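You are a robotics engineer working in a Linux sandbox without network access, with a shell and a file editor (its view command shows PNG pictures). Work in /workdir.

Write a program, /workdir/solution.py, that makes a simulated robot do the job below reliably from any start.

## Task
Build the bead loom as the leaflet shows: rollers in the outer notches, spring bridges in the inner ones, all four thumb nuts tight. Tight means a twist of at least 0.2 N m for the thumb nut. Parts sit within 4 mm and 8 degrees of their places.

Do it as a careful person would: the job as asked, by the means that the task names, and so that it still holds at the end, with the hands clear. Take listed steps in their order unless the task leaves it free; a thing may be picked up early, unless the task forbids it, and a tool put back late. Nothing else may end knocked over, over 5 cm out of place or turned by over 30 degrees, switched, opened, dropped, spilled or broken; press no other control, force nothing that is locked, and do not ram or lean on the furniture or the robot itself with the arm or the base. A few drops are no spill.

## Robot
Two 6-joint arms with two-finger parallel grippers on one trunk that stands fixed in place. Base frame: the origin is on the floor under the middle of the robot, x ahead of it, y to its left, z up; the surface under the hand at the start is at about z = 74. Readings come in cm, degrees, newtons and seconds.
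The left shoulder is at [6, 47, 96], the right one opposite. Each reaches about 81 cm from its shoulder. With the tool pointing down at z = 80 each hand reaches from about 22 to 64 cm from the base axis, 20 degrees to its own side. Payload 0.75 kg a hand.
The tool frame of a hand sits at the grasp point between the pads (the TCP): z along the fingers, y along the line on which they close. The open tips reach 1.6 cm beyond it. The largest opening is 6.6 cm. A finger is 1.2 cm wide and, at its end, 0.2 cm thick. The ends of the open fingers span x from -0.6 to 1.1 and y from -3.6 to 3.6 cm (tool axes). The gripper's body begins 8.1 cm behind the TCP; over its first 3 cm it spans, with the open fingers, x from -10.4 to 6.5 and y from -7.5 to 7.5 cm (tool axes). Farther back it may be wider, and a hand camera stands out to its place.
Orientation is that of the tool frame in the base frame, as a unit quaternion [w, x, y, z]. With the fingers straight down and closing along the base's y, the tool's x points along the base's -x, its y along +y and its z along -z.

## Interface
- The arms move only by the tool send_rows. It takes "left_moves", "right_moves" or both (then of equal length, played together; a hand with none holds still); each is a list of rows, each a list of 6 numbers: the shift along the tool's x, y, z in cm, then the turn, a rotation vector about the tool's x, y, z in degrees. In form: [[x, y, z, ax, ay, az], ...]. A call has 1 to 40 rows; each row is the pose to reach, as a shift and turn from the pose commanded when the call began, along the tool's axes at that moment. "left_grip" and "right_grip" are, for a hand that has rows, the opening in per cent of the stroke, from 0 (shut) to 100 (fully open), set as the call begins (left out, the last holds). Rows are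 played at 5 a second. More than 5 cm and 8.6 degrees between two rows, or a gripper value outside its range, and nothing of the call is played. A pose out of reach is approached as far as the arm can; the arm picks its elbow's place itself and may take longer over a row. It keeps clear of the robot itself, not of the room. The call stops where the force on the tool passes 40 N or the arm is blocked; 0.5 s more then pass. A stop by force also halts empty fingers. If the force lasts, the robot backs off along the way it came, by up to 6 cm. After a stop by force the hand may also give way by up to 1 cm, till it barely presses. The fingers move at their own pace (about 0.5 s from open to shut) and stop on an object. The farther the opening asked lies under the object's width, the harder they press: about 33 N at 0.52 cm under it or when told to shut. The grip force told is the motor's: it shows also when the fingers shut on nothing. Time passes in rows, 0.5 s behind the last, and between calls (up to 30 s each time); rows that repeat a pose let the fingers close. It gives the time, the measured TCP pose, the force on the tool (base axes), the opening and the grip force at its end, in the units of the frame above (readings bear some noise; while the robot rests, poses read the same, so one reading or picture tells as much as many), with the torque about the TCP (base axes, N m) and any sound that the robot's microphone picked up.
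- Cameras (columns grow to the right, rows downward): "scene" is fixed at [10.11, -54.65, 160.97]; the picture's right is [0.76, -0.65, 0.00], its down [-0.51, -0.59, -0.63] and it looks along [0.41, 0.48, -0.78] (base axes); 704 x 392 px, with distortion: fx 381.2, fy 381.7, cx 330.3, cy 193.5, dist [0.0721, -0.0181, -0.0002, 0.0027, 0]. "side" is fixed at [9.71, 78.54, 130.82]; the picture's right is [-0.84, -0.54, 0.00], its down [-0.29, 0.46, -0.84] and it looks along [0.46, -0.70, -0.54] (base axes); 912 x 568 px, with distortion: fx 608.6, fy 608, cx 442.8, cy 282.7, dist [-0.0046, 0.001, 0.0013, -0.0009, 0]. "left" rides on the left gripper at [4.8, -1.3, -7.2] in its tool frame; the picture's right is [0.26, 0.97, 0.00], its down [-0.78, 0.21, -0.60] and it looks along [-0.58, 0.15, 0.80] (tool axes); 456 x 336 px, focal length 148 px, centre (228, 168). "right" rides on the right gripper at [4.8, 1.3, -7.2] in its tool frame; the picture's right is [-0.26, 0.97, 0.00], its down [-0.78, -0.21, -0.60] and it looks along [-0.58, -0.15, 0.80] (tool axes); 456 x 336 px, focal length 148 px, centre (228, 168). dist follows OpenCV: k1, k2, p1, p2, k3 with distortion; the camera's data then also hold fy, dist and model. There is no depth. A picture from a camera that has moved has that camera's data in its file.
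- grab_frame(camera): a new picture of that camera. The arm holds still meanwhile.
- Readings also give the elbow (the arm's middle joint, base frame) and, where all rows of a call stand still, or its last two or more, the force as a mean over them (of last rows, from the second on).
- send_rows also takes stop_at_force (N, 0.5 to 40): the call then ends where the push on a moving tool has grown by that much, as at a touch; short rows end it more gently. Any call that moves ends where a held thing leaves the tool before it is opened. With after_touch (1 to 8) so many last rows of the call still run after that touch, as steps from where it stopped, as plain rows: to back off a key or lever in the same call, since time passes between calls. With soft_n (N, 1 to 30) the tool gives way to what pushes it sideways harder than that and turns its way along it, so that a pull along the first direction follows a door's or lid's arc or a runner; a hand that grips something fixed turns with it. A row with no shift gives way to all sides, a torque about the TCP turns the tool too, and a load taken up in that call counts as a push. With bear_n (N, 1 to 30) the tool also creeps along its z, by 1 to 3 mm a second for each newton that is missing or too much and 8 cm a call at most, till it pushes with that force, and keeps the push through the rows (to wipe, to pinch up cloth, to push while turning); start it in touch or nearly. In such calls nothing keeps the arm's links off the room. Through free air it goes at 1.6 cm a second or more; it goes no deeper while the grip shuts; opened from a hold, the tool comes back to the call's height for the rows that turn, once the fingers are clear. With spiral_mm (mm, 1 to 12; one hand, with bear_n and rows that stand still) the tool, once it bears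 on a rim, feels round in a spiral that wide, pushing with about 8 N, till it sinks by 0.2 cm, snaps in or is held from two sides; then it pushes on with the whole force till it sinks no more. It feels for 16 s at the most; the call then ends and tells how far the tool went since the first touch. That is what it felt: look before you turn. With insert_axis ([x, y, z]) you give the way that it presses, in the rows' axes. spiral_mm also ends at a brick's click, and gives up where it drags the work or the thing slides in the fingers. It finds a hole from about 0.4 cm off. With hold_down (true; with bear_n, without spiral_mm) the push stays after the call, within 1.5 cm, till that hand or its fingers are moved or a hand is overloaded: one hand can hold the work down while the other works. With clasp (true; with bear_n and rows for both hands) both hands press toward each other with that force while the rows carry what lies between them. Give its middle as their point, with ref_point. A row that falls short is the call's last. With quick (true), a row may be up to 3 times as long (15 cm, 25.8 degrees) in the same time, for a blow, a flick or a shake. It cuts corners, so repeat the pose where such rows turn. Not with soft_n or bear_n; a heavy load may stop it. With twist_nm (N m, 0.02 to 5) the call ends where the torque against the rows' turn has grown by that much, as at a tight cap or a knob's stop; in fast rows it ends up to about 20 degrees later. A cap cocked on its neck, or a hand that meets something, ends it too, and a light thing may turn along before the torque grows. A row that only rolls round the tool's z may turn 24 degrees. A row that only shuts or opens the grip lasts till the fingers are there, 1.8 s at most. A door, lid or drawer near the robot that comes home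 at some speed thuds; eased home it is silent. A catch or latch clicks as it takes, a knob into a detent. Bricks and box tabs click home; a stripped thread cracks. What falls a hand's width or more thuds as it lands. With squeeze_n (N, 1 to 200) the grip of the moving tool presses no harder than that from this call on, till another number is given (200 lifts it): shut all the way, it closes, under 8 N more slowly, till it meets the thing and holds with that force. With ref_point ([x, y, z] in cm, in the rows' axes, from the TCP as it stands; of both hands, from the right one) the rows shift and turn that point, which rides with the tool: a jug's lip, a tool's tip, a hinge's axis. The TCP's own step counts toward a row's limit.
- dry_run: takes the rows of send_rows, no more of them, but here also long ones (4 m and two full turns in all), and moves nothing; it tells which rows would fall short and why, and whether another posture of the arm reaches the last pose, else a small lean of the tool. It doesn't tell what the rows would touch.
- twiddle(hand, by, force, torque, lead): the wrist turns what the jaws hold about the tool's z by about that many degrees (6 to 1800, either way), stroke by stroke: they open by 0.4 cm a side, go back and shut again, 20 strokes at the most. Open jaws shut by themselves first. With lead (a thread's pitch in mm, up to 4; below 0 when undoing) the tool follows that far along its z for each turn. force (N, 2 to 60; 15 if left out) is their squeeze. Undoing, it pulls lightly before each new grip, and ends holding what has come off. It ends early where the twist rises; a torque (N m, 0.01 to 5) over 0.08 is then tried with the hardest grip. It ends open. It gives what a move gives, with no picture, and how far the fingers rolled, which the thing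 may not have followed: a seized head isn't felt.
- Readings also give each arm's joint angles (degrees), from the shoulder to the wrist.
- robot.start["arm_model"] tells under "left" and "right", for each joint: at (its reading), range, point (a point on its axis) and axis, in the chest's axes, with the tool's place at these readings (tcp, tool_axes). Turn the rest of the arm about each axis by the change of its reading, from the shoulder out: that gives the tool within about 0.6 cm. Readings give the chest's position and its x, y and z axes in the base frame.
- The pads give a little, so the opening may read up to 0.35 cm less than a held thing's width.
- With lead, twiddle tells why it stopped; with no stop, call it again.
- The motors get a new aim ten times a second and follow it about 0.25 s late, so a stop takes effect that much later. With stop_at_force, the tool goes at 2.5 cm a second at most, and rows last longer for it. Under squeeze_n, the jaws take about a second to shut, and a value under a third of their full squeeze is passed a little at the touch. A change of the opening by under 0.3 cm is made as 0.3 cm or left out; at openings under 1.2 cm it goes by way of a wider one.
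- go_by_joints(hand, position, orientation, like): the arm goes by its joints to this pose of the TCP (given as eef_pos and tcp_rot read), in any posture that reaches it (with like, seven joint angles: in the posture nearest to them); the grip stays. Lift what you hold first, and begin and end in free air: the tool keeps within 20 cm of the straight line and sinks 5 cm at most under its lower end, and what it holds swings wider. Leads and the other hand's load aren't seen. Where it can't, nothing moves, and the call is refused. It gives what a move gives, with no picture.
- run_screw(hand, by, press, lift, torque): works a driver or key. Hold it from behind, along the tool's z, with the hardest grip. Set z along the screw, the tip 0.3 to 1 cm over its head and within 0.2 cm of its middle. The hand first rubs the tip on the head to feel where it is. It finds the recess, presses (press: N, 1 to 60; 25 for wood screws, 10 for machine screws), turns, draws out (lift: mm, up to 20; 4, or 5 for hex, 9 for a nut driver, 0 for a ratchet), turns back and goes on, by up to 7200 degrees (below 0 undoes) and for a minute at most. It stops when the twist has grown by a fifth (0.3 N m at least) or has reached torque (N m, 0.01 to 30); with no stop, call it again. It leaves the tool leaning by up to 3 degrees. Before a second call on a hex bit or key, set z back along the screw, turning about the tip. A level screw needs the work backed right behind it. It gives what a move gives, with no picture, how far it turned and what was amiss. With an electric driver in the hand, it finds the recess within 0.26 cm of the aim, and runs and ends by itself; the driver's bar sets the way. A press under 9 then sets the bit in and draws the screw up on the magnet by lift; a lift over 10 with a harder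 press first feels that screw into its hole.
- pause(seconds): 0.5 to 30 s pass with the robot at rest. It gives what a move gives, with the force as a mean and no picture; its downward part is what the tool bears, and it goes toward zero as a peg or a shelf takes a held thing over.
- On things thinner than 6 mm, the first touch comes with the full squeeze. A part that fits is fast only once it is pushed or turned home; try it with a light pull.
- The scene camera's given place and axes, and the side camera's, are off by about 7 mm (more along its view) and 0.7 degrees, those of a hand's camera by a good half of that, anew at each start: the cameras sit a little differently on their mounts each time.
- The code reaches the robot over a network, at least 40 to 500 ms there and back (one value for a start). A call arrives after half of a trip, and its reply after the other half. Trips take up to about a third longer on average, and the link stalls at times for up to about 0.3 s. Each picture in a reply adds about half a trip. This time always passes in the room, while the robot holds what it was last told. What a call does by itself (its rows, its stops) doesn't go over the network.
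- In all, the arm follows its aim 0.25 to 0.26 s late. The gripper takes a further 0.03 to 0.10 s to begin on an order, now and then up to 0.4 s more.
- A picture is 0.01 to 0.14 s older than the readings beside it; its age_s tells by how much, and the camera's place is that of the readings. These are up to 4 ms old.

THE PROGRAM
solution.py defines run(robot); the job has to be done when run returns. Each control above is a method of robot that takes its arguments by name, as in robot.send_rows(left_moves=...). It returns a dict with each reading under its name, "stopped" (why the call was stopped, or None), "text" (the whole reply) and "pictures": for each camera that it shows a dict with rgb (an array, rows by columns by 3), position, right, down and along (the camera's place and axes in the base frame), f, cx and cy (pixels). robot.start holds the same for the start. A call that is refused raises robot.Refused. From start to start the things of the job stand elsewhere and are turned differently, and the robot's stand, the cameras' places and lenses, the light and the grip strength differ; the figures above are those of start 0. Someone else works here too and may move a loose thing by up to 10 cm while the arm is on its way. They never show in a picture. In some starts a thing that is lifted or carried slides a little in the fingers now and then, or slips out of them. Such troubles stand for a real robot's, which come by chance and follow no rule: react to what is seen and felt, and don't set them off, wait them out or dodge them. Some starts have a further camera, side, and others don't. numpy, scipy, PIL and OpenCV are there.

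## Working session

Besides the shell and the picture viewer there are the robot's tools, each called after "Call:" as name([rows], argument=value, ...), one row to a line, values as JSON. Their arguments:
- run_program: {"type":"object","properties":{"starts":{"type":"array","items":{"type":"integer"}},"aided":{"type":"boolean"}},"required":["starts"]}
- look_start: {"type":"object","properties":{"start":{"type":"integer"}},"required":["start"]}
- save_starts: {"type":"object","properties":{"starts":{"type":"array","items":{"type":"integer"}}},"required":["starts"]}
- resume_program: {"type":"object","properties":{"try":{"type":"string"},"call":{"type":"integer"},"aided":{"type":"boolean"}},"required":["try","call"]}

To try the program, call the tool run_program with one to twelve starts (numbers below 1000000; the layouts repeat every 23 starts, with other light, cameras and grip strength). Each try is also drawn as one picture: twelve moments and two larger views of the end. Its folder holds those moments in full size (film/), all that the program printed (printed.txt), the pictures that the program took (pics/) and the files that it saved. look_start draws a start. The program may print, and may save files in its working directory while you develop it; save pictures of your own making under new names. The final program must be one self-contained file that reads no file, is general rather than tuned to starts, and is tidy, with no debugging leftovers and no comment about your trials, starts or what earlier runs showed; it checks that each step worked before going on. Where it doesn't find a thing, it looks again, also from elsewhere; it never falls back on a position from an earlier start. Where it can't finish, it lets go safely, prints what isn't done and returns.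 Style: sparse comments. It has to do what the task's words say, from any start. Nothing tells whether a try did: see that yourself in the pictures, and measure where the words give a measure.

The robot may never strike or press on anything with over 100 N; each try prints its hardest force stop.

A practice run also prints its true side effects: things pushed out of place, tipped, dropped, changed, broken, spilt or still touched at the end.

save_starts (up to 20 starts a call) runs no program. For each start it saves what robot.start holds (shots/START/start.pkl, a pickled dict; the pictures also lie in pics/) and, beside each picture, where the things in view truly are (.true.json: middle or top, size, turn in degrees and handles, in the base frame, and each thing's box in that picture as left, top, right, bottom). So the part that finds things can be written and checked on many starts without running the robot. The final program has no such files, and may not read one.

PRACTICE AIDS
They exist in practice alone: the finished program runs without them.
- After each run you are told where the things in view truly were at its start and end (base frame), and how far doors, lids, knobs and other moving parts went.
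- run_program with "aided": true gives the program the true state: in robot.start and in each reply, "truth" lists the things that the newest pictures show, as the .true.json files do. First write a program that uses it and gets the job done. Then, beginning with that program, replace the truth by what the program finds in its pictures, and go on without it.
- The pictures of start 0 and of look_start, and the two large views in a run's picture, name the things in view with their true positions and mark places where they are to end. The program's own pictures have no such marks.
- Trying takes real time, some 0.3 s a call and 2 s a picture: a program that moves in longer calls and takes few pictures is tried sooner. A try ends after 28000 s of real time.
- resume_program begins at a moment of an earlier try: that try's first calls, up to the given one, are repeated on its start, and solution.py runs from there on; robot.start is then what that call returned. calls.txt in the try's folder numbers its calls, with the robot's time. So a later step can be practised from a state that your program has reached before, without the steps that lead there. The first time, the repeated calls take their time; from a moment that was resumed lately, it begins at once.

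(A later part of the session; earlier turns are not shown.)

```bash
cd /workdir && cat src/a_math.py src/b_shapes.py src/c_arm.py
```

```text
import base64
import collections
import functools
import itertools
import zlib

import cv2
import numpy as np
from scipy import ndimage
from scipy.spatial.distance import cdist
from scipy.spatial.transform import Rotation

X, Y, Z = np.eye(3)


class Trouble(Exception):
    """A step did not work."""


def unit(v):
    return v / (np.linalg.norm(v, axis=-1, keepdims=True) + 1e-12)


def rot(v):
    """Rotation matrix of a rotation vector in degrees."""
    return cv2.Rodrigues(np.radians(np.asarray(v, float)))[0]


def rotvec(R):
    return np.degrees(Rotation.from_matrix(R[:3, :3]).as_rotvec())


def pose(p=(0, 0, 0), R=None):
    T = np.eye(4)
    T[:3, 3] = p
    if R is not None:
        T[:3, :3] = R
    return T


def inv(T):
    return pose(-T[:3, :3].T @ T[:3, 3], T[:3, :3].T)


def apply(T, P):
    return np.asarray(P, float) @ T[:3, :3].T + T[:3, 3]


def shifted(T, d):
    return pose(T[:3, 3] + d, T[:3, :3])


def frame(y, z):
    """Axes with exactly this z and with y as near to the given one as can be."""
    z = unit(np.asarray(z, float))
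    x = unit(np.cross(y, z))
    return np.column_stack([x, np.cross(z, x), z])


def angle(a, b):
    return np.degrees(np.arctan2(np.linalg.norm(np.cross(a, b)), np.dot(a, b)))


def gap(A, B):
    return np.linalg.norm(A[:3, 3] - B[:3, 3]), np.linalg.norm(rotvec(A[:3, :3].T @ B[:3, :3]))


def heading(deg):
    return np.array([np.cos(np.radians(deg)), np.sin(np.radians(deg)), 0.0])


def downward(yaw):
    """Tool axes with the fingers down and the camera looking along this heading."""
    return frame(heading(yaw + 90), -Z)


def grid(*spans):
    return np.stack(np.meshgrid(*spans, indexing='ij'), -1)


# ---------------------------------------------------------------- shapes (cm)

class Shape:
    """A union of boxes (low, high) and rods (axis, centre, radius, half length), with the edges that show."""

    def __init__(self, boxes=(), rods=(), holes=(), step=0.25):
        self.boxes = np.array(boxes, float).reshape(-1, 2, 3)
        self.rods = [(a, np.array(c, float), r, h) for a, c, r, h in rods]
        self.step = step
        edges = [self.creases()] if len(boxes) else []
        for a, c, r, h in self.rods:
            edges += [self.ring(a, c + s * h * np.eye(3)[a], r) for s in (-1, 1)]
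        edges += [self.ring(2, np.array(c, float), r) for c, r in holes]
        self.edges = np.vstack(edges)
        self.low, self.high = self.edges[:, :3].min(0), self.edges[:, :3].max(0)
        self.middle = (self.low + self.high) / 2
        self.radius = np.linalg.norm(self.high - self.low) / 2
        self.pieces = [grid(*box.T).reshape(-1, 3) for box in self.boxes]
        self.pieces += [np.vstack([self.ring(a, c + s * h * np.eye(3)[a], r)[:, :3] for s in (-1, 1)])
                        for a, c, r, h in self.rods]
        self.corners = np.vstack(self.pieces)
        P = np.random.default_rng(0).uniform(self.low, self.high, (600, 3))
        self.filling = P[self.distance(P) < 0][:120]

    def along(self, a, b):
        n = max(1, round(np.linalg.norm(b - a) / self.step))
        return np.hstack([a + np.outer((np.arange(n) + 0.5) / n, b - a), np.tile((b - a) / n, (n, 1))])

    def ring(self, axis, centre, radius):
        n = max(10, round(2 * np.pi * radius / self.step))
        t = np.arange(n)[:, None] * 2 * np.pi / n
        u, v = np.eye(3)[axis - 2], np.eye(3)[axis - 1]
        return np.hstack([centre + radius * (np.cos(t) * u + np.sin(t) * v),
                          2 * np.pi * radius / n * (np.cos(t) * v - np.sin(t) * u)])

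    def creases(self):
        cuts = [np.unique(self.boxes[:, :, i].round(4)) for i in range(3)]
        out = []
        for a in range(3):
            u, v, w = np.eye(3)[[a - 2, a - 1, a]]
            probes = 0.01 * np.array([u + v, u - v, -u - v, v - u])
            for s, t, i in itertools.product(cuts[a - 2], cuts[a - 1], range(len(cuts[a]) - 1)):
                p, q = (s * u + t * v + c * w for c in cuts[a][i:i + 2])
                P = ((p + q) / 2 + probes)[:, None]
                if ((P > self.boxes[:, 0]) & (P < self.boxes[:, 1])).all(2).any(1).sum() % 2:
                    out.append(self.along(p, q))
        return np.vstack(out)

    def outline(self, eye):
        """Points and tangents of all edges, with the rods' contours as seen from the eye."""
        out = [self.edges]
        for a, c, r, h in self.rods:
            w = np.eye(3)[a]
            v = (eye - c) * (1 - w)
            k = r / (np.linalg.norm(v) + 1e-9)
            for s in (-1, 1) if k < 1 else ():
                p = c + r * (k * unit(v) + s * np.sqrt(1 - k * k) * np.cross(w, unit(v)))
                out.append(self.along(p - h * w, p + h * w))
        return np.vstack(out)

    def hit(self, eye, D, shrink=0.0):
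        """Where the rays eye + t D first enter the shape; inf where they miss it."""
        D = np.where(np.abs(D) < 1e-9, 1e-9, D)
        best = np.full(len(D), np.inf)
        for low, high in self.boxes:
            a, b = (low + shrink - eye) / D, (high - shrink - eye) / D
            t0, t1 = np.minimum(a, b).max(1), np.maximum(a, b).min(1)
            best = np.where((t0 < t1) & (t0 > 0), np.minimum(best, t0), best)
        for k, c, r, h in self.rods:
            e, flat = eye - c, 1 - np.eye(3)[k]
            A, B = (D * D) @ flat, D @ (e * flat)
            root = np.sqrt(np.maximum(B * B - A * (e * e @ flat - (r - shrink) ** 2), 0))
            a, b = (shrink - h - e[k]) / D[:, k], (h - shrink - e[k]) / D[:, k]
            t0 = np.maximum((-B - root) / A, np.minimum(a, b))
            t1 = np.minimum((root - B) / A, np.maximum(a, b))
            best = np.where((t0 < t1) & (t0 > 0), np.minimum(best, t0), best)
        return best

    def distance(self, P):
        """Signed distance of points from the surface."""
        q = [np.maximum(low - P, P - high) for low, high in self.boxes]
        for k, c, r, h in self.rods:
            e = P - c
            q.append(np.stack([np.hypot(e[:, k - 1], e[:, k - 2]) - r, np.abs(e[:, k]) - h,
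                               np.full(len(P), -9.0)], 1))
        q = np.array(q)
        return (np.linalg.norm(np.maximum(q, 0), axis=2) + np.minimum(q.max(2), 0)).min(0)


def block(x, y, z):
    """A box from three spans; a single number is a half width."""
    return np.array([(-s, s) if np.isscalar(s) else sorted(s) for s in (x, y, z)]).T


TABLE, MAT = 74.0, 0.8
STUD_X, STUD_Y, STUD_TOP, PLATE, POCKET = 10.0, 4.8, 8.9, 1.95, 1.5
NOTCH_X, NOTCH_Z, SEAT_Z = 1.9, 4.12, 4.97
SIGNS = (-1, 1)

SHAPES = {
    'base': Shape(
        [block(14.5, 6.7, (0, POCKET)), block(14.5, STUD_Y - 1.0, (0, PLATE)), block(STUD_X - 3.6, 6.7, (0, PLATE))]
        + [block(14.5, (s * (STUD_Y + 1.0), s * 6.7), (0, PLATE)) for s in SIGNS]
        + [block((s * (STUD_X + 3.6), s * 14.5), 6.7, (0, PLATE)) for s in SIGNS],
        [(2, (s * STUD_X, t * STUD_Y, (STUD_TOP + POCKET) / 2), 0.25, (STUD_TOP - POCKET) / 2)
         for s in SIGNS for t in SIGNS], step=0.45),
    'mat': Shape([block(11.8, 10.3, (0, 0.5)), block(11.4, 10.1, (0, MAT))], step=0.7),
    'leaflet': Shape([block((0, 0.2), 21.0, (0, 29.8))], step=1.0),
    'chocks': Shape([block((s * 1.15, s * 1.45), 2.0, (0, 0.7)) for s in SIGNS]),
    'cheek': Shape(
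        [block(3.5, 0.9, (0, NOTCH_Z)), block(NOTCH_X - 0.48, 0.9, (0, SEAT_Z))]
        + [block((s * (NOTCH_X + 0.48), s * 3.5), 0.9, (0, SEAT_Z)) for s in SIGNS]
        + [block((s * 3.07, s * 3.5), 0.9, (0, 5.5)) for s in SIGNS],
        holes=[((0, 0, SEAT_Z), 0.34), ((0, 0, 0), 0.34)]),
    'roller': Shape(rods=[(0, (0, 0, 0), 1.1, 3.7), (0, (0, 0, 0), 0.39, 6.0)]),
    'bridge': Shape([block(3.7, 0.6, (0, 2.4)), block(5.8, 0.4, (0, 0.8))], [(0, (0, 0, 2.57), 0.33, 3.15)]),
    'bar': Shape([block(2.9, 0.9, (0, 1.1))], holes=[((0, 0, 1.1), 0.34), ((0, 0, 0), 0.34)]),
    'nut': Shape(rods=[(2, (0, 0, 0.93), 1.25, 0.47), (2, (0, 0, 0.23), 0.7, 0.23)],
                 holes=[((0, 0, 1.4), 0.3), ((0, 0, 0), 0.3)], step=0.2),
}


# ---------------------------------------------------------------- arm geometry

TIP = np.array([0.34, 0.0, 1.6])
OPEN = 6.6


def finger(opening, side, lengths):
    """Corners of one finger's cross-sections at these distances from its end."""
    return np.array([[x, side * (opening / 2 + y), TIP[2] - s] for s in lengths
                     for x, y in ((-0.146 - 0.353 * s, 0.096 * s), (0.828 + 0.204 * s, 0.096 * s),
                                  (0.828 + 0.204 * s, 0.16 + 0.42 * s), (-0.146 - 0.353 * s, 0.16 + 0.42 * s))])


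class Chain:
    """An arm's kinematics, and the slack between the pose that it reads and its true one."""

    FLANGE = np.column_stack([-Z, Y, X])
    LIMITS = np.array([[-100, -100, 20, -100, 12, -168], [170, 100, 150, 100, 118, 168]])
    # joint offsets, sag of three joints, shoulder place, tool shift and lean
    SLACK = np.array([1.5, 1.5, 2.0, 3.5, 3.5, 3.5, 0.4, 0.4, 0.6, 0.3, 0.3, 0.5, 0.08, 0.08, 0.15, 0.2, 0.2])

    def __init__(self, start, name):
        model = start['arm_model'][name]
        P = np.array(model['point'])
        self.name, self.side = name, 1 if name == 'left' else -1
        self.shoulder = P[1] + start['chest position']
        self.links = [np.linalg.norm(v) for v in (P[3] - P[1], P[5] - P[3], model['tcp'] - P[5])]
        self.slack = np.zeros(len(self.SLACK))
        self.mount = None

    def joints(self, T):
        """The six joint angles for a pose, or for each of an array of poses."""
        a, b, c = self.links
        w = T[..., :3, 3] - c * T[..., :3, 2] - self.shoulder
        d = np.linalg.norm(w, axis=-1, keepdims=True)
        waist = np.arctan2(w[..., 1:2], w[..., :1])
        lift = -np.arcsin(w[..., 2:] / d) - np.arccos(np.clip((d * d + a * a - b * b) / (2 * d * a), -1, 1))
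        elbow = np.arccos(np.clip((d * d - a * a - b * b) / (2 * a * b), -1, 1))
        fore = np.cos(lift + elbow) * (np.cos(waist) * X + np.sin(waist) * Y) - np.sin(lift + elbow) * Z
        across = np.cos(waist) * Y - np.sin(waist) * X
        W = np.stack([fore, across, np.cross(fore, across)], -2) @ T[..., :3, :3] @ self.FLANGE.T
        wrist = [np.arctan2(W[..., 1, :1], -W[..., 2, :1]), np.arccos(np.clip(W[..., 0, :1], -1, 1)),
                 np.arctan2(W[..., 0, 1:2], W[..., 0, 2:])]
        return np.degrees(np.concatenate([waist, lift, elbow] + wrist, -1))

    def forward(self, q):
        upper = rot(Z * q[0]) @ rot(Y * q[1])
        fore = upper @ rot(Y * q[2])
        hand = fore @ rot(X * q[3]) @ rot(Y * q[4]) @ rot(X * q[5])
        return pose(self.shoulder + np.array([upper[:, 0], fore[:, 0], hand[:, 0]]).T @ self.links, hand @ self.FLANGE)

    def stretch(self, P):
        """How far the wrist is from the shoulder when the tool points down at these points."""
        return np.linalg.norm(P + self.links[2] * Z - self.shoulder, axis=-1)

    def strain(self, T):
        """The cost of a true pose near the arm's limits; inf beyond them."""
        q = self.joints(T) - self.slack[:6]
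        spare = np.minimum(q - self.LIMITS[0], self.LIMITS[1] - q)
        cost = 0.5 * np.maximum(15 - spare, 0).sum(-1) + 0.03 * (np.abs(q[..., 3]) + np.abs(q[..., 5]))
        return np.where(spare.min(-1) < 0, np.inf, cost)

    def true(self, reading, slack=None):
        s = self.slack if slack is None else slack
        q = self.joints(reading)
        upper, fore, hand = np.cos(np.radians([q[1], q[1] + q[2], q[1] + q[2] + q[4]]))
        q = q + s[:6] + [0, s[6] * 2 * (upper + fore - 1.6), s[7] * 3 * (fore - 0.9), 0, s[8] * hand, 0]
        return shifted(self.forward(q), s[9:12]) @ pose(s[12:15], rot([s[15], s[16], 0]))

    def aim(self, T):
        """The reading at which the tool truly is at T."""
        A = T
        for _ in range(3):
            B = self.true(A)
            A = pose(A[:3, 3] + T[:3, 3] - B[:3, 3], T[:3, :3] @ B[:3, :3].T @ A[:3, :3])
        return A
```

```bash
cd /workdir && cat src/d_net.py src/e_fit.py
```

```text
# ---------------------------------------------------------------- telling what each pixel shows

CLASSES = ['other', 'table', 'mat', 'leaflet', 'base', 'cheek', 'roller', 'bridge', 'bar', 'nut', 'finger']
CLASS = {name: i for i, name in enumerate(CLASSES)}
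# kernel size, channels in, channels out
LAYERS = [(3, 12, 24), (3, 24, 24), (1, 96, 32), (3, 32, 32), (1, 128, 40), (3, 40, 40), (1, 160, 40),
          (3, 40, 40), (3, 40, 40), (3, 40, 40), (1, 40, 40), (3, 40, 40), (1, 40, 32), (3, 32, 32),
          (1, 32, 24), (3, 24, 24), (1, 24, 4 * len(CLASSES))]


class Segmenter:
    """A small U-net that gives each class's probability at each pixel of a hand camera's picture."""

    def __init__(self, packed):
        data, self.layers = zlib.decompress(base64.b85decode(''.join(packed.split()))), []
        for k, m, n in LAYERS:
            scale, bias = np.frombuffer(data, np.float16, 2 * n).astype(np.float32).reshape(2, n)
            self.layers.append((np.frombuffer(data, np.int8, k * k * m * n, 4 * n).reshape(k, k, m, n) * scale, bias))
            data = data[4 * n + k * k * m * n:]

    def __call__(self, rgb):
        layers = iter(self.layers)

        def convolve(x, stride=1):
            kernel, bias = next(layers)
            k, (h, w, _) = len(kernel), x.shape
            x = np.pad(x, [(k // 2 * stride,) * 2] * 2 + [(0, 0)])
            return sum(x[i * stride:, j * stride:][:h, :w] @ kernel[i, j] for i in range(k) for j in range(k)) + bias

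        def layer(x, stride=1):
            return np.maximum(convolve(x, stride), 0)

        def fold(x):
            h, w, c = x.shape
            return x.reshape(h // 2, 2, w // 2, 2, c).swapaxes(1, 2).reshape(h // 2, w // 2, 4 * c)

        rows, columns, _ = rgb.shape
        x = np.log(np.pad(rgb, [(0, -rows % 16), (0, -columns % 16), (0, 0)], 'edge') + np.float32(12))
        grey = x.mean(2, keepdims=True)
        x, skips = 1.5 * (grey - 4.6) + 4 * (x - grey), []
        for _ in range(3):
            x = layer(fold(x))
            x = x + layer(x)
            skips.append(x)
        x = layer(fold(x))
        for stride in (1, 2, 4):
            x = x + layer(x, stride)
        for skip in skips[::-1]:
            x = skip + cv2.resize(convolve(x), skip.shape[1::-1], interpolation=cv2.INTER_LINEAR)
            x = x + layer(x)
        h, w, _ = x.shape
        x = convolve(x).reshape(h, w, 2, 2, -1).transpose(4, 0, 2, 1, 3).reshape(-1, 2 * h, 2 * w)[:, :rows, :columns]
        x = np.exp(x - x.max(0))
        return x / x.sum(0)


# ---------------------------------------------------------------- fitting shapes to pictures

ORIGIN = np.array([45.0, 0.0, TABLE])
VIEW_PLAY = np.array([0.2, 0.2, 0.2, 0.5, 0.5, 0.4])


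def screw(T, x, about=ORIGIN):
    R = rot(x[3:])
    return pose(about + R @ (T[:3, 3] - about) + x[:3], frame(*(R @ T[:3, 1:3]).T))


def lever(point):
    """Turns a small motion about ORIGIN into the same motion about this point."""
    A = np.eye(6)
    A[:3, 3:] = np.radians(np.cross(np.eye(3), point - ORIGIN)).T
    return A


def offset(A, B, point=(0, 0, 0)):
    """Shift (of a point that rides along) and turn that lead from pose A to pose B."""
    return np.r_[apply(B, point) - apply(A, point), rotvec(B[:3, :3] @ A[:3, :3].T)]


def sample(image, u):
    u = u.astype(np.float32)
    values = cv2.remap(image, u[..., 0], u[..., 1], cv2.INTER_LINEAR, borderMode=cv2.BORDER_REPLICATE)
    return values.astype(np.float32)


def best_peak(g, steps, liking):
    """Per row, the place and height of the best liked peak of g."""
    top = (g[:, 1:-1] >= g[:, :-2]) & (g[:, 1:-1] > g[:, 2:])
    j = (top * liking[:, 1:-1]).argmax(1) + 1
    i = np.arange(len(j))
    a, b, c = g[i, j - 1], g[i, j], g[i, j + 1]
    fine = np.clip(0.5 * (a - c) / np.minimum(a - 2 * b + c, -1e-6), -0.5, 0.5)
    return steps[j] + fine * (steps[1] - steps[0]), b * top[i, j - 1]


class Body:
    """A thing with its pose T: in the room, or relative to the body or the arm that it is on."""

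    def __init__(self, kind, T, on=None):
        self.kind, self.shape, self.T, self.on = kind, SHAPES[kind], T, on

    def carrier(self, view=None):
        if self.on is None:
            return np.eye(4)
        if isinstance(self.on, Body):
            return self.on.T
        return view.tool if view is not None and view.arm is self.on else self.on.tool()

    def pose(self, view=None):
        return self.carrier(view) @ self.T

    def centre(self):
        return apply(self.pose(), self.shape.middle)


class View:
    """A hand camera's picture, with what each pixel shows and the tool's pose as far as it is known."""

    def __init__(self, picture, arm, reading, opening, prob):
        self.arm, self.reading, self.opening = arm, reading, opening
        self.f, self.centre = picture['f'], np.array([picture['cx'], picture['cy']])
        self.rgb, self.levels = picture['rgb'], np.round(255 * prob).astype(np.uint8)
        self.size = np.array(self.rgb.shape[1::-1])
        self.clear = cv2.erode(1 - self.share('finger'), np.ones((4, 4)))
        self.tool = arm.true(reading)

    def share(self, *kinds):
        return self.levels[[CLASS[kind] for kind in kinds]].sum(0, dtype=np.float32) / 255

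    def camera(self):
        return self.tool @ self.arm.mount

    def project(self, P, camera=None):
        Q = apply(inv(self.camera() if camera is None else camera), P)
        return self.f * Q[..., :2] / np.maximum(Q[..., 2:], 0.5) + self.centre, Q[..., 2]

    def inside(self, u, depth, margin=2):
        return (depth > 1.5) & (u >= margin).all(-1) & (u < self.size - 1 - margin).all(-1)

    def rays(self, u):
        return np.concatenate([(u - self.centre) / self.f, np.ones_like(u[..., :1])], -1) @ self.camera()[:3, :3].T

    def mask(self, body):
        out, T, C = np.zeros(self.size[::-1], np.uint8), body.pose(self), self.camera()
        for piece in body.shape.pieces:
            u, depth = self.project(apply(T, piece), C)
            if depth.min() > 1:
                cv2.fillConvexPoly(out, cv2.convexHull(np.round(u * 16).astype(np.int32)), 1, shift=4)
        return out

    def votes(self, kind, explained=()):
        """Per pixel, how much speaks for a part of this kind and how much against; what may hide it is neither."""
        own = self.share(kind)
        for body in explained:
            own = own * (1 - cv2.dilate(self.mask(body), np.ones((5, 5))))
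        return own, self.share('table', 'mat', 'leaflet', 'base') + 0.5 * self.share('other')

    def shows(self, P, others):
        """Which of these points lie in the picture with none of the bodies before them."""
        C = self.camera()
        keep, D = self.inside(*self.project(P, C)), P - C[:3, 3]
        towards = unit(D)
        for other in others if keep.any() else ():
            S = other.pose(self)
            near = np.linalg.norm(np.cross(towards, apply(S, other.shape.middle) - C[:3, 3]), axis=1)
            m = keep & (near < other.shape.radius)
            if m.any():
                keep[m] = other.shape.hit(apply(inv(S), C[:3, 3]), D[m] @ S[:3, :3], 0.05) > 0.99
        return keep

    def fill(self, body, others):
        """How much of the body the picture shows as a thing of its kind, and how much of it is in sight."""
        P = apply(body.pose(self), body.shape.filling)
        u = self.project(P)[0][None]
        free = self.shows(P, [b for b in others if b is not body]) * sample(self.clear, u)
        return (free * sample(self.levels[CLASS[body.kind]], u) / 255).mean(), free.mean()

    def edges(self, body, others):
        """The body's visible edge points: place, pixel, normal, length in pixels, and whether on its outline."""
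        C, T = self.camera(), body.pose(self)
        eye = apply(inv(T), C[:3, 3])
        E = body.shape.outline(eye)
        P = apply(T, E[:, :3])
        u, depth = self.project(P, C)
        keep = self.inside(u, depth)
        keep[keep] = body.shape.hit(eye, E[keep, :3] - eye, 0.03) > 1
        keep[keep] = self.shows(P[keep], [b for b in others if b is not body])
        E, P, u = E[keep], P[keep], u[keep]
        t = (self.project(P + 0.1 * E[:, 3:] @ T[:3, :3].T, C)[0] - u) * 10
        n = unit(t[:, ::-1] * [1, -1])
        hits = np.isfinite(body.shape.hit(eye, self.rays(np.vstack([u + 0.6 * n, u - 0.6 * n])) @ T[:3, :3]))
        ahead, behind = hits.reshape(2, -1)
        n[ahead & ~behind] *= -1
        return P, u, n, np.linalg.norm(t, axis=1), ahead != behind

    def match(self, body, others, reach):
        """How far the picture's edges lie from the body's: rows of d(pixel)/d(motion), gaps, weights, lengths."""
        P, u, n, length, rim = self.edges(body, others)
        coarse = reach > 4
        if coarse:
            P, u, n, length, rim = P[rim], u[rim], n[rim], length[rim], rim[rim]
        if not len(P):
            return np.zeros((0, 6)), np.zeros(0), np.zeros(0), np.zeros(0)
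        steps = np.arange(-reach - 1, reach + 1.01, 1.0 if coarse else 0.5)
        line = u[:, None] + steps[:, None] * n[:, None]
        clear = sample(self.clear, line)
        own = sample(self.levels[CLASS[body.kind]], line) / 255
        g = np.maximum(own[:, :-2] - own[:, 2:], 0) * rim[:, None] * (1.0 if coarse else 0.4)
        if not coarse:
            beside = n[:, None, ::-1] * [1, -1]
            colour = sum(sample(self.rgb, line + k * beside) for k in (-1, 0, 1)) / 3
            change = colour[:, 2:] - colour[:, :-2]
            change = change + 1.5 * (change - change.mean(2, keepdims=True))
            g = g + np.linalg.norm(change, axis=2) / (colour.mean((1, 2))[:, None] + 25)
        g = g * clear[:, 1:-1]
        d, height = best_peak(g, steps[1:-1], np.sqrt(np.minimum(g, 0.6)) * np.exp(-(steps[1:-1] / reach) ** 2 * 1.4))
        length = np.minimum(length, 4) / 3 * clear[:, len(steps) // 2]
        C = self.camera()
        Q = apply(inv(C), P)
        J = (n @ C[:3, :2].T - (n * Q[:, :2]).sum(1, keepdims=True) / Q[:, 2:] * C[:3, 2]) * self.f / Q[:, 2:]
        return np.hstack([J, np.radians(np.cross(P - ORIGIN, J))]), d, length * np.clip((height - 0.04) / 0.14, 0, 1), length

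    def support(self, body, others):
        """How much of the body's visible edge length the picture bears out, and that length."""
        _, d, weight, length = self.match(body, others, 2)
        return weight @ np.exp(-d * d / 1.0), length.sum()


def adjust(views, bodies, priors, reaches, scene=None, play=1.0, calibrate=False):
    """Moves the views and the bodies in priors {body: (pose, spreads, axes)} till the bodies' edges fit the pictures.

    With play 0 the views stay; with calibrate the arms' slack is fitted too. Gives each free body's covariance.
    """
    scene = bodies if scene is None else scene
    arms = list(dict.fromkeys(v.arm for v in views)) if calibrate else []
    slots, size = {}, 0
    for thing, n in [(b, 6) for b in priors] + [(v, 6) for v in views if play] + [(a, len(Chain.SLACK)) for a in arms]:
        slots[thing], size = np.arange(size, size + n), size + n
    for reach in reaches:
        H0, g0 = np.zeros((size, size)), np.zeros(size)

        def lean_on(index, A, error, spread):
            H0[np.ix_(index, index)] += A.T @ (A / spread[:, None] ** 2)
            g0[index] += A.T @ (error / spread ** 2)

        for body, (T, spread, axes) in priors.items():
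            K = np.kron(np.eye(2), axes.T)
            now = body.pose(views[0])
            lean_on(slots[body], K @ lever(apply(now, body.shape.middle)),
                    K @ offset(now, body.carrier(views[0]) @ T, body.shape.middle), np.array(spread, float))
        for v in views if play else ():
            expected = v.arm.true(v.reading)
            index, A = slots[v], lever(apply(v.tool, -8 * Z))
            if calibrate:
                moved = [offset(expected, v.arm.true(v.reading, v.arm.slack + 0.01 * e), -8 * Z) * -100
                         for e in np.eye(len(Chain.SLACK))]
                index, A = np.r_[index, slots[v.arm]], np.hstack([A, np.transpose(moved)])
            lean_on(index, A, offset(v.tool, expected, -8 * Z), VIEW_PLAY * play)
        for a in arms:
            lean_on(slots[a], np.eye(len(a.slack)), -a.slack, Chain.SLACK)

        terms = []
        for v, body in itertools.product(views, bodies):
            movers = [(body, 1), (body.on, 1), (v, -1)] if not isinstance(body.on, Chain) else [(body, 1)]
            movers = [(m, s) for m, s in movers if m in slots and not isinstance(m, Chain)]
            if movers:
                J, d, weight, _ = v.match(body, scene, reach)
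                if weight.any():
                    terms.append((np.concatenate([slots[m] for m, _ in movers]),
                                  np.hstack([s * J for _, s in movers]), d, weight))
        x = np.zeros(size)
        for scale in (0.6, 0.35, 0.25):
            H, g = H0.copy(), g0.copy()
            for index, A, d, weight in terms:
                w = weight / (1 + ((d - A @ x[index]) / (scale * reach + 0.1)) ** 2) / (0.8 + 0.3 * reach) ** 2
                H[np.ix_(index, index)] += A.T @ (A * w[:, None])
                g[index] += A.T @ (w * d)
            x = np.linalg.solve(H, g)
        moved = {b: inv(b.carrier(views[0])) @ screw(b.pose(views[0]), x[slots[b]]) for b in priors}
        for body, T in moved.items():
            body.T = T
        for v in views if play else ():
            v.tool = screw(v.tool, x[slots[v]])
        for a in arms:
            a.slack = a.slack + x[slots[a]]
    cover = np.linalg.inv(H)
    levers = {b: lever(apply(b.pose(views[0]), b.shape.middle)) for b in priors}
    return {b: A @ cover[np.ix_(slots[b], slots[b])] @ A.T for b, A in levers.items()}


def refit_held(part, view, trust):
    """Finds a part in the fingers anew; a new pose has to fit better than the old one by the share trust."""
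    gain = 2 * view.share(part.kind) + view.share('finger') - 1

    def slid(x, z, pitch):
        return Body(part.kind, pose(TIP, rot(Y * pitch)) @ pose([x, 0, z] - TIP) @ part.T, part.on)

    @functools.cache
    def cover(slide):
        return gain[view.mask(slid(*slide)) > 0].sum()

    def worth(body):
        found, length = view.support(body, [])
        return found - 0.4 * length + 0.01 * gain[view.mask(body) > 0].sum() + trust * length * (body is part)

    best, tries = (0, 0, 0), [slid(0, 0, 0)]
    for size in (0.75, 0.25):
        for _ in range(4):
            best = max(map(tuple, best + size * grid([0, -1, 1], [0, -1, 1], [0, -16, 16]).reshape(-1, 3)), key=cover)
    tries.append(slid(*best))
    for body in tries:
        adjust([view], [body], {body: (body.T, [0.4, 0.06, 0.4, 2, 8, 2], view.tool[:3, :3])}, [6, 4, 3, 2, 2], play=0)
    part.T = max([part] + [b for b in tries if np.dot(view.fill(b, []), (1, -0.35)) > 0], key=worth).T


def find_mount(views, given):
    """Where the camera truly sits on the hand, from the outlines of the fingers."""
    sides = [(0, 1), (1, 2), (2, 3), (3, 0), (0, 4), (1, 5), (2, 6), (3, 7)]

    def outline(v):
        ends = []
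        for s in SIGNS:
            V = finger(v.opening, s, (0, 4.2))
            ring = cv2.convexHull(v.project(V, given)[0].astype(np.float32), returnPoints=False).ravel()
            ends += [V[[a, b]] for a, b in zip(ring, np.roll(ring, -1)) if (a, b) in sides or (b, a) in sides]
        P, D = [], []
        for a, b in ends:
            pixels = np.linalg.norm(np.diff(v.project(np.array([a, b]), given)[0], axis=0))
            share = np.arange(2, pixels - 1.9, 2.0) / pixels
            P.append(a + np.outer(share, b - a))
            D.append(np.tile(b - a, (len(share), 1)))
        P, D = np.vstack(P), np.vstack(D)
        t = v.project(P + 0.01 * D, given)[0] - v.project(P, given)[0]
        return P, unit(t[:, ::-1] * [1, -1])

    def camera(x):
        return screw(given, x, given[:3, 3])

    marks = [(v, *outline(v)) for v in views]
    darks = [cv2.GaussianBlur(v.share('finger'), (0, 0), 1.5) for v in views[:3]]

    def contrast(shift):
        total = 0
        for (v, P, n), dark in zip(marks, darks):
            u = v.project(P, shifted(given, shift))[0]
            total += (sample(dark, (u - 3 * n)[None]) - sample(dark, (u + 3 * n)[None])).sum()
        return total

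    across = np.arange(-1.0, 1.1, 0.25)
    x = np.r_[max((given[:3, :3] @ d for d in itertools.product(across, across, 2 * across)), key=contrast), 0, 0, 0]
    spread = np.array([0.5, 0.5, 0.6, 0.25, 0.25, 0.25])
    for reach in (6, 4, 3, 2, 2):
        H, g = np.diag(spread ** -2), -x / spread ** 2
        for v, P, n in marks:
            u = v.project(P, camera(x))[0]
            steps = np.arange(-reach - 1, reach + 1.01, 0.5)
            grey = sample(v.rgb, u[:, None] + steps[:, None] * n[:, None]).mean(2)
            rise = grey[:, 2:] - grey[:, :-2]
            d, height = best_peak(rise, steps[1:-1], rise / (grey[:, :-2] + 30))
            A = np.transpose([((v.project(P, camera(x + 0.01 * e))[0] - u) * n).sum(1) * 100 for e in np.eye(6)])
            w = (height > 12) / (1 + (d / (0.3 * reach)) ** 2) / 4
            H, g = H + A.T @ (A * w[:, None]), g + A.T @ (w * d)
        x = x + np.linalg.solve(H, g)
    return camera(x)


def given_mount(picture, reading):
    return inv(reading) @ pose(picture['position'], frame(picture['down'], picture['along']))


def reading_of(state, name):
    w, x, y, z = state[name + '_tcp_rot']
    return pose(state[name + '_eef_pos'], Rotation.from_quat([x, y, z, w]).as_matrix())
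```

```bash
cd /workdir && cat src/f_scene.py
```

```text
# ---------------------------------------------------------------- what stands on the table

COUNTS = {'cheek': 4, 'roller': 2, 'bridge': 2, 'bar': 4, 'nut': 4}
# the ways that a part can rest, as turns from its upright pose
UPRIGHT, ON_SIDE, ON_END, UPSIDE_DOWN = np.eye(3), rot(X * 90), rot(Y * 90), rot(X * 180)
RESTS = {'cheek': [UPRIGHT, ON_SIDE, ON_END, UPSIDE_DOWN], 'roller': [UPRIGHT], 'bridge': [UPRIGHT, ON_SIDE],
         'bar': [UPRIGHT, ON_SIDE], 'nut': [UPRIGHT, ON_END, UPSIDE_DOWN]}
# the rests in which a part may be set down on its way to a seat, the most useful first
STAGES = {'cheek': [UPRIGHT, ON_END, ON_SIDE], 'roller': [UPRIGHT], 'bridge': [UPRIGHT], 'bar': [UPRIGHT],
          'nut': [UPRIGHT, ON_END]}
CELL, LOW_THINGS = 0.5, 8
AREA = np.arange(14, 92, CELL), np.arange(-76, 76, CELL)


def pooled(views, fields, P):
    """Mean over the views of each one's (for, against) at the points P, with the near views counting most."""
    total, flat = 0, P.reshape(len(P), -1, 3)
    for v, field in zip(views, fields):
        u, depth = v.project(flat)
        weight = v.inside(u, depth) * (15 / np.maximum(np.linalg.norm(flat - v.camera()[:3, 3], axis=-1), 15)) ** 2
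        total = total + weight * np.array([sample(f, u) for f in field])
    return (total[0] / (total.sum(0) + 0.02)).reshape(P.shape[:-1]), total.sum(0).reshape(P.shape[:-1])


def nearest_views(views, point, count):
    """The views that show this point best."""
    def worth(v):
        u, depth = v.project(point + grid(*[[-1.5, 1.5]] * 3).reshape(1, -1, 3))
        return (v.inside(u, depth) * sample(v.clear, u)).mean() / np.linalg.norm(point - v.camera()[:3, 3])
    worths = np.array([worth(v) for v in views])
    return [views[i] for i in np.argsort(-worths)[:count] if worths[i] > 0.3 * worths.max()]


class Scene:
    """The base, the mats, the parts, and a map of everything else."""

    def __init__(self, views, before=None):
        self.views, self.parts = list(views), []
        self.base, = self.find_plates('base', 1, PLATE)
        if before:
            same_way = self.base.T[:3, 0] @ before.base.T[:3, 0] > 0
            before.base.T = self.base.T @ pose(R=rot(Z * (0 if same_way else 180)))
            self.base, self.parts = before.base, [b for b in before.parts if b.on]
        self.mats = self.find_plates('mat', 2, MAT)
        self.calibrate([24, 20, 16, 12, 9, 7, 5, 4, 3])
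        self.find_parts(self.views)
        self.calibrate([3, 2, 2])
        self.map_clutter()

    def bodies(self):
        return [self.base] + self.mats + self.parts

    def chocks(self):
        """The rails for a roller on the outer side of each mat."""
        middle = sum(m.T[1, 3] for m in self.mats) / 2
        return [Body('chocks', m.T @ pose([-3.9, 7.5 * np.sign(m.T[1, 3] - middle), MAT])) for m in self.mats]

    def loose(self):
        return [b for b in self.parts if b.on is None]

    def seated(self):
        return [b for b in self.parts if b.on is self.base]

    def lacks(self, kind):
        return sum(b.kind == kind for b in self.parts) < COUNTS[kind]

    def find_plates(self, kind, count, height):
        G = grid(*AREA, [TABLE + height])[:, :, 0]
        share, _ = pooled(self.views, [(v.share(kind), v.share('table')) for v in self.views], G)
        gain, found = (share - 0.4).astype(np.float32), []
        window = grid(*[np.arange(-17, 17.1, CELL)] * 2, [0.5]).reshape(-1, 3)
        yaws = np.arange(-90, 90, 5)
        stamps = [(SHAPES[kind].distance(window @ rot(Z * yaw)) < 0).reshape(69, 69).astype(np.float32) for yaw in yaws]
        for _ in range(count):
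            scores = np.array([cv2.filter2D(gain, -1, stamp) for stamp in stamps])
            k, i, j = np.unravel_index(scores.argmax(), scores.shape)
            found.append(Body(kind, pose([*G[i, j, :2], TABLE], rot(Z * yaws[k]))))
            gain[np.linalg.norm(G - G[i, j], axis=-1) < 18] = -1
        return found

    def floor(self, P):
        """Height of the table, mat or base under these points."""
        z = np.full(len(P), TABLE)
        for body, top in [(m, MAT) for m in self.mats] + [(self.base, PLATE)]:
            z[(np.abs(apply(inv(body.T), P)[:, :2]) < body.shape.high[:2]).all(1)] = TABLE + top
        return z

    def resting(self, kind, R, point):
        """The pose in which a part with these axes lies over this point."""
        shape = SHAPES[kind]
        P = (shape.edges[::3, :3] - shape.middle) @ R.T + [*point[:2], 0]
        return pose([*point[:2], (self.floor(P) - P[:, 2]).max()] - R @ shape.middle, R)

    def prior(self, body, across=1.0, turn=15.0):
        """What is known of a pose without a picture: it lies level, unless it is perched or leans on an edge."""
        if body.kind not in COUNTS:
            level = pose([*body.T[:2, 3], TABLE], frame(body.T[:3, 1], Z))
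            return level, [across, across, 0.02, 0.05, 0.05, turn], np.eye(3)
        R = body.T[:3, :3]
        up = R[2] * [0, 1, 1] if body.kind == 'roller' else max(np.r_[np.eye(3), -np.eye(3)], key=R[2].dot)
        if body.kind == 'nut' and not up[2]:
            up = R[2] * [1, 1, 0]
        lean = np.cross(R @ unit(up), Z)
        level = self.resting(body.kind, rot(unit(lean) * angle(R @ up, Z)) @ R, body.centre())
        if body.T[2, 3] > level[2, 3] + 1.8:
            return body.T, [0.3, 0.3, 0.2, 4, 4, 6], np.eye(3)
        rim = apply(level, (body.shape.corners - body.shape.middle) * 1.25 + body.shape.middle)
        if np.ptp(self.floor(rim)) > 0:
            return body.T, [across, across, 0.3, 10, 10, turn], np.eye(3)
        return level, [across, across, 0.08, 2, 2, turn], np.eye(3)

    def calibrate(self, reaches):
        for reach in reaches:
            priors = {b: self.prior(b, 3.0) for b in [self.base] + self.mats + self.loose()}
            adjust(self.views, list(priors) + self.seated(), priors, [reach], play=max(1.0, reach / 6), calibrate=True)

    def judge(self, body, views, votes):
        """The area (cm2) by which the views bear a part out, that as a share of its own, and its edges' share."""
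        gain = area = weights = 0
        for v, (pro, contra) in zip(views, votes):
            m = v.mask(body) > 0
            depth = max(v.project(apply(body.pose(v), body.shape.middle))[1], 4)
            weight = np.linalg.norm(body.centre() - v.camera()[:3, 3]) ** -2
            gain += (pro[m].sum() - contra[m].sum()) * (depth / v.f) ** 2 * weight
            area += (pro[m].sum() + contra[m].sum()) * (depth / v.f) ** 2 * weight
            weights += weight
        found, length = np.sum([v.support(body, self.bodies()) for v in views], 0)
        return gain / weights, gain / (area + 0.1 * weights), found / (length + 1)

    def locate(self, kind, point, views, guess=None):
        """The pose in which a part near this point fits the views best, with its judgement."""
        shape, step = SHAPES[kind], 0.3
        views = nearest_views(views, point, 5)
        votes = [v.votes(kind, self.parts) for v in views]
        if not views:
            return None, (0, 0, 0)
        slide = int((0.5 * shape.radius + 0.6) / step)
        span = np.arange(-slide - shape.radius // step - 2, slide + shape.radius // step + 3) * step
        G = grid(point[0] + span, point[1] + span, TABLE + np.arange(0, 10, step))
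        share, seen = pooled(views, votes, G)
        gain = (share - 0.5) * np.minimum(seen * 20, 1)
        slides = grid(*[np.arange(-slide, slide + 1)] * 2, [0]).reshape(-1, 3)
        tries = []
        for rest in RESTS[kind] + [rot(X * 35)] * (kind == 'nut'):
            turns = []
            for yaw in range(0, 360, 15) if kind != 'nut' else range(0, 360 if abs(rest[2, 2]) < 0.9 else 1, 30):
                R = rot(Z * yaw) @ rest
                cells = np.round((apply(self.resting(kind, R, point), shape.filling) - G[0, 0, 0]) / step).astype(int)
                scores = gain[tuple((cells + slides[:, None]).T)].mean(0)
                turns.append((scores.max(), self.resting(kind, R, point + step * slides[scores.argmax()])))
            turns.sort(key=lambda t: -t[0])
            other = [t for t in turns if 70 < gap(t[1], turns[0][1])[1] and t[0] > turns[0][0] - 0.1]
            tries += turns[:1] + other[:1] * (rest is not UPRIGHT)
        results = []
        tries += [] if guess is None else [(max(t[0] for t in tries), guess)]
        for score, T in tries:
            if score > max(t[0] for t in tries) - 0.3:
                body = Body(kind, T)
                for reach in (7, 5, 3, 2):
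                    adjust(views, [body], {body: self.prior(body)}, [reach], self.bodies(), play=0)
                results.append((body, self.judge(body, views, votes)))
        most = max(r[1][0] for r in results)
        return max(results, key=lambda r: r[1][0] / max(most, 0.1) + 0.5 * r[1][1] + r[1][2]
                   + 0.1 * (r[0].T[2, 2] > 0.6))

    def find_parts(self, views):
        """Adds the missing parts that these views show."""
        for kind in COUNTS:
            G = grid(*AREA, [TABLE + MAT / 2 + SHAPES[kind].middle[2] + (kind == 'roller')])[:, :, 0]
            untried, failures = np.ones(G.shape[:2]), 0
            while self.lacks(kind) and failures < 3:
                share, _ = pooled(views, [v.votes(kind, self.parts) for v in views], G)
                share = ndimage.gaussian_filter(share, 1.0 if kind == 'nut' else 1.8) * untried
                peak = G[np.unravel_index(share.argmax(), share.shape)]
                if share.max() < 0.15:
                    break
                body, (_, fill, edges) = self.locate(kind, peak, views)
                untried[np.linalg.norm(G - peak, axis=-1) < 1.5] = 0
                if fill > 0.35 and edges > 0.25:
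                    self.parts.append(body)
                else:
                    failures += 1

    def find_leaflet(self):
        """Fits the leaflet, beginning with the line along which it meets the table."""
        G = grid(*AREA, [TABLE + 0.5])[:, :, 0]
        paper = pooled(self.views, [(v.share('leaflet'), v.share('table', 'mat')) for v in self.views], G)[0] > 0.7
        foot = G[paper & (np.cumsum(paper, 0) == 1)]
        if len(foot) < 20:
            raise Trouble('the leaflet is not in sight')
        a, b = (np.median(half, 0) for half in np.array_split(foot[foot[:, 1].argsort()], 2))
        leaflet = Body('leaflet', pose((a + b) / 2, frame(b - a, Z) @ rot(Y * 28)))
        for reach in (30, 24, 18, 12, 8, 6, 5):
            adjust(self.views, [leaflet], {leaflet: (leaflet.T, [3, 3, 0.3, 0.5, 5, 5], np.eye(3))}, [reach], play=0)
        return leaflet

    def map_clutter(self):
        """Distances from the low things around, by carving away all that the views see through."""
        G = grid(AREA[0][::2], AREA[1][::2], TABLE + np.arange(0.5, LOW_THINGS))
        solids = [v.share('other', 'leaflet') for v in self.views]
        share, seen = pooled(self.views, [(s * v.clear, (1 - s) * v.clear) for s, v in zip(solids, self.views)], G)
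        bare = (share[:, :, 0] < 0.5) & (seen[:, :, 0] > 0.02)
        middle = np.abs(G[0, :, 0, 1] - self.base.T[1, 3]) < 35
        self.front = G[np.argmax(bare[:, middle].mean(1) > 0.7), 0, 0, 0]
        solid = np.cumprod(share * (seen + 0.02) >= 0.8 * seen, axis=2) > 0
        solid[G[:, 0, 0, 0] < self.front + 4] = False
        solid = np.pad(ndimage.binary_opening(solid, np.ones((2, 2, 1))), [(0, 0), (0, 0), (0, 8)])
        self.field = ndimage.distance_transform_edt(~solid) - ndimage.distance_transform_edt(solid) + solid - 0.5
        self.corner, self.leaflet = G[0, 0, 0].copy(), self.find_leaflet()

    def clutter(self, P):
        low = ndimage.map_coordinates(self.field, (P - self.corner).T, order=1, mode='nearest')
        return np.minimum(low, self.leaflet.shape.distance(apply(inv(self.leaflet.T), P)) - 0.7)

    def room(self, P, skip=None):
        """How far each of these points is from everything but the part that is skipped."""
        d = np.minimum(P[:, 2] - TABLE, self.clutter(P))
        for body in self.bodies() + self.chocks():
            if skip not in (body, body.on or body) and not isinstance(body.on, Chain):
                Q = apply(inv(body.pose()), P)
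                near = np.maximum(body.shape.low - Q, Q - body.shape.high).max(1) < np.minimum(d, 5)
                if near.any():
                    d[near] = np.minimum(d[near], body.shape.distance(Q[near]))
        return d

    def in_sight(self, body, view):
        """The share of a part's picture that is its own kind, or None where the view doesn't tell."""
        u, depth = view.project(apply(body.pose(view), body.shape.filling))
        pro, contra = (sample(f, u[None])[0] * view.inside(u, depth) for f in view.votes(body.kind))
        return pro.sum() / (pro + contra).sum() if (pro + contra).mean() > 0.5 and depth.max() < 35 else None

    def update(self, view):
        """Fits a new view, and with it the things that it shows. Tells whether the base is where it is believed."""
        seen = {b: self.in_sight(b, view) for b in self.loose()}
        self.parts = [b for b in self.parts if seen.get(b) is None or seen[b] > 0.2]
        tool, poses = view.tool, {b: b.T for b in self.bodies()}
        for search in (False, True):
            if search:
                adjust([view], [self.base], {self.base: self.prior(self.base, 3)}, [24, 18, 13, 10], self.bodies(), play=0)
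            priors = {b: self.prior(b, 0.2, 3) for b in self.loose() if seen[b] is not None}
            priors[self.base] = self.prior(self.base, 0.5, 3)
            priors.update({m: self.prior(m, 0.1, 0.3) for m in self.mats})
            adjust([view], list(priors) + self.seated(), priors, [8, 5, 3, 2, 2], self.bodies())
            found, length = view.support(self.base, self.bodies())
            if found > 0.4 * length - 15:
                return True
            view.tool = tool
            for body, T in poses.items():
                body.T = T
        return False

    def free_spots(self, radius, skip):
        """Level spots on the table, the mats or the base's middle with this much room around them."""
        G = grid(np.arange(self.front + 6, 62, 1.5), np.arange(-46, 46, 1.5), [0.0]).reshape(-1, 3)
        G[:, 2] = self.floor(G)
        ring = np.array([heading(a) * r for a in range(0, 360, 30) for r in (0.5, 1)])
        P = (G[:, None] + radius * ring).reshape(-1, 3)
        level = (self.floor(P) == P[:, 2]).reshape(len(G), -1).all(1)
        for chocks in self.chocks():
            level &= np.linalg.norm(G - chocks.centre(), axis=1) > radius + 4
        G = G[level]
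        P = (G[:, None] + (radius + 1.2) * ring + 1.2 * Z).reshape(-1, 3)
        return G[(self.room(P, skip).reshape(len(G), -1) > 1.0).all(1) & (self.room(G + 1.2 * Z, skip) > 1.0)]
```

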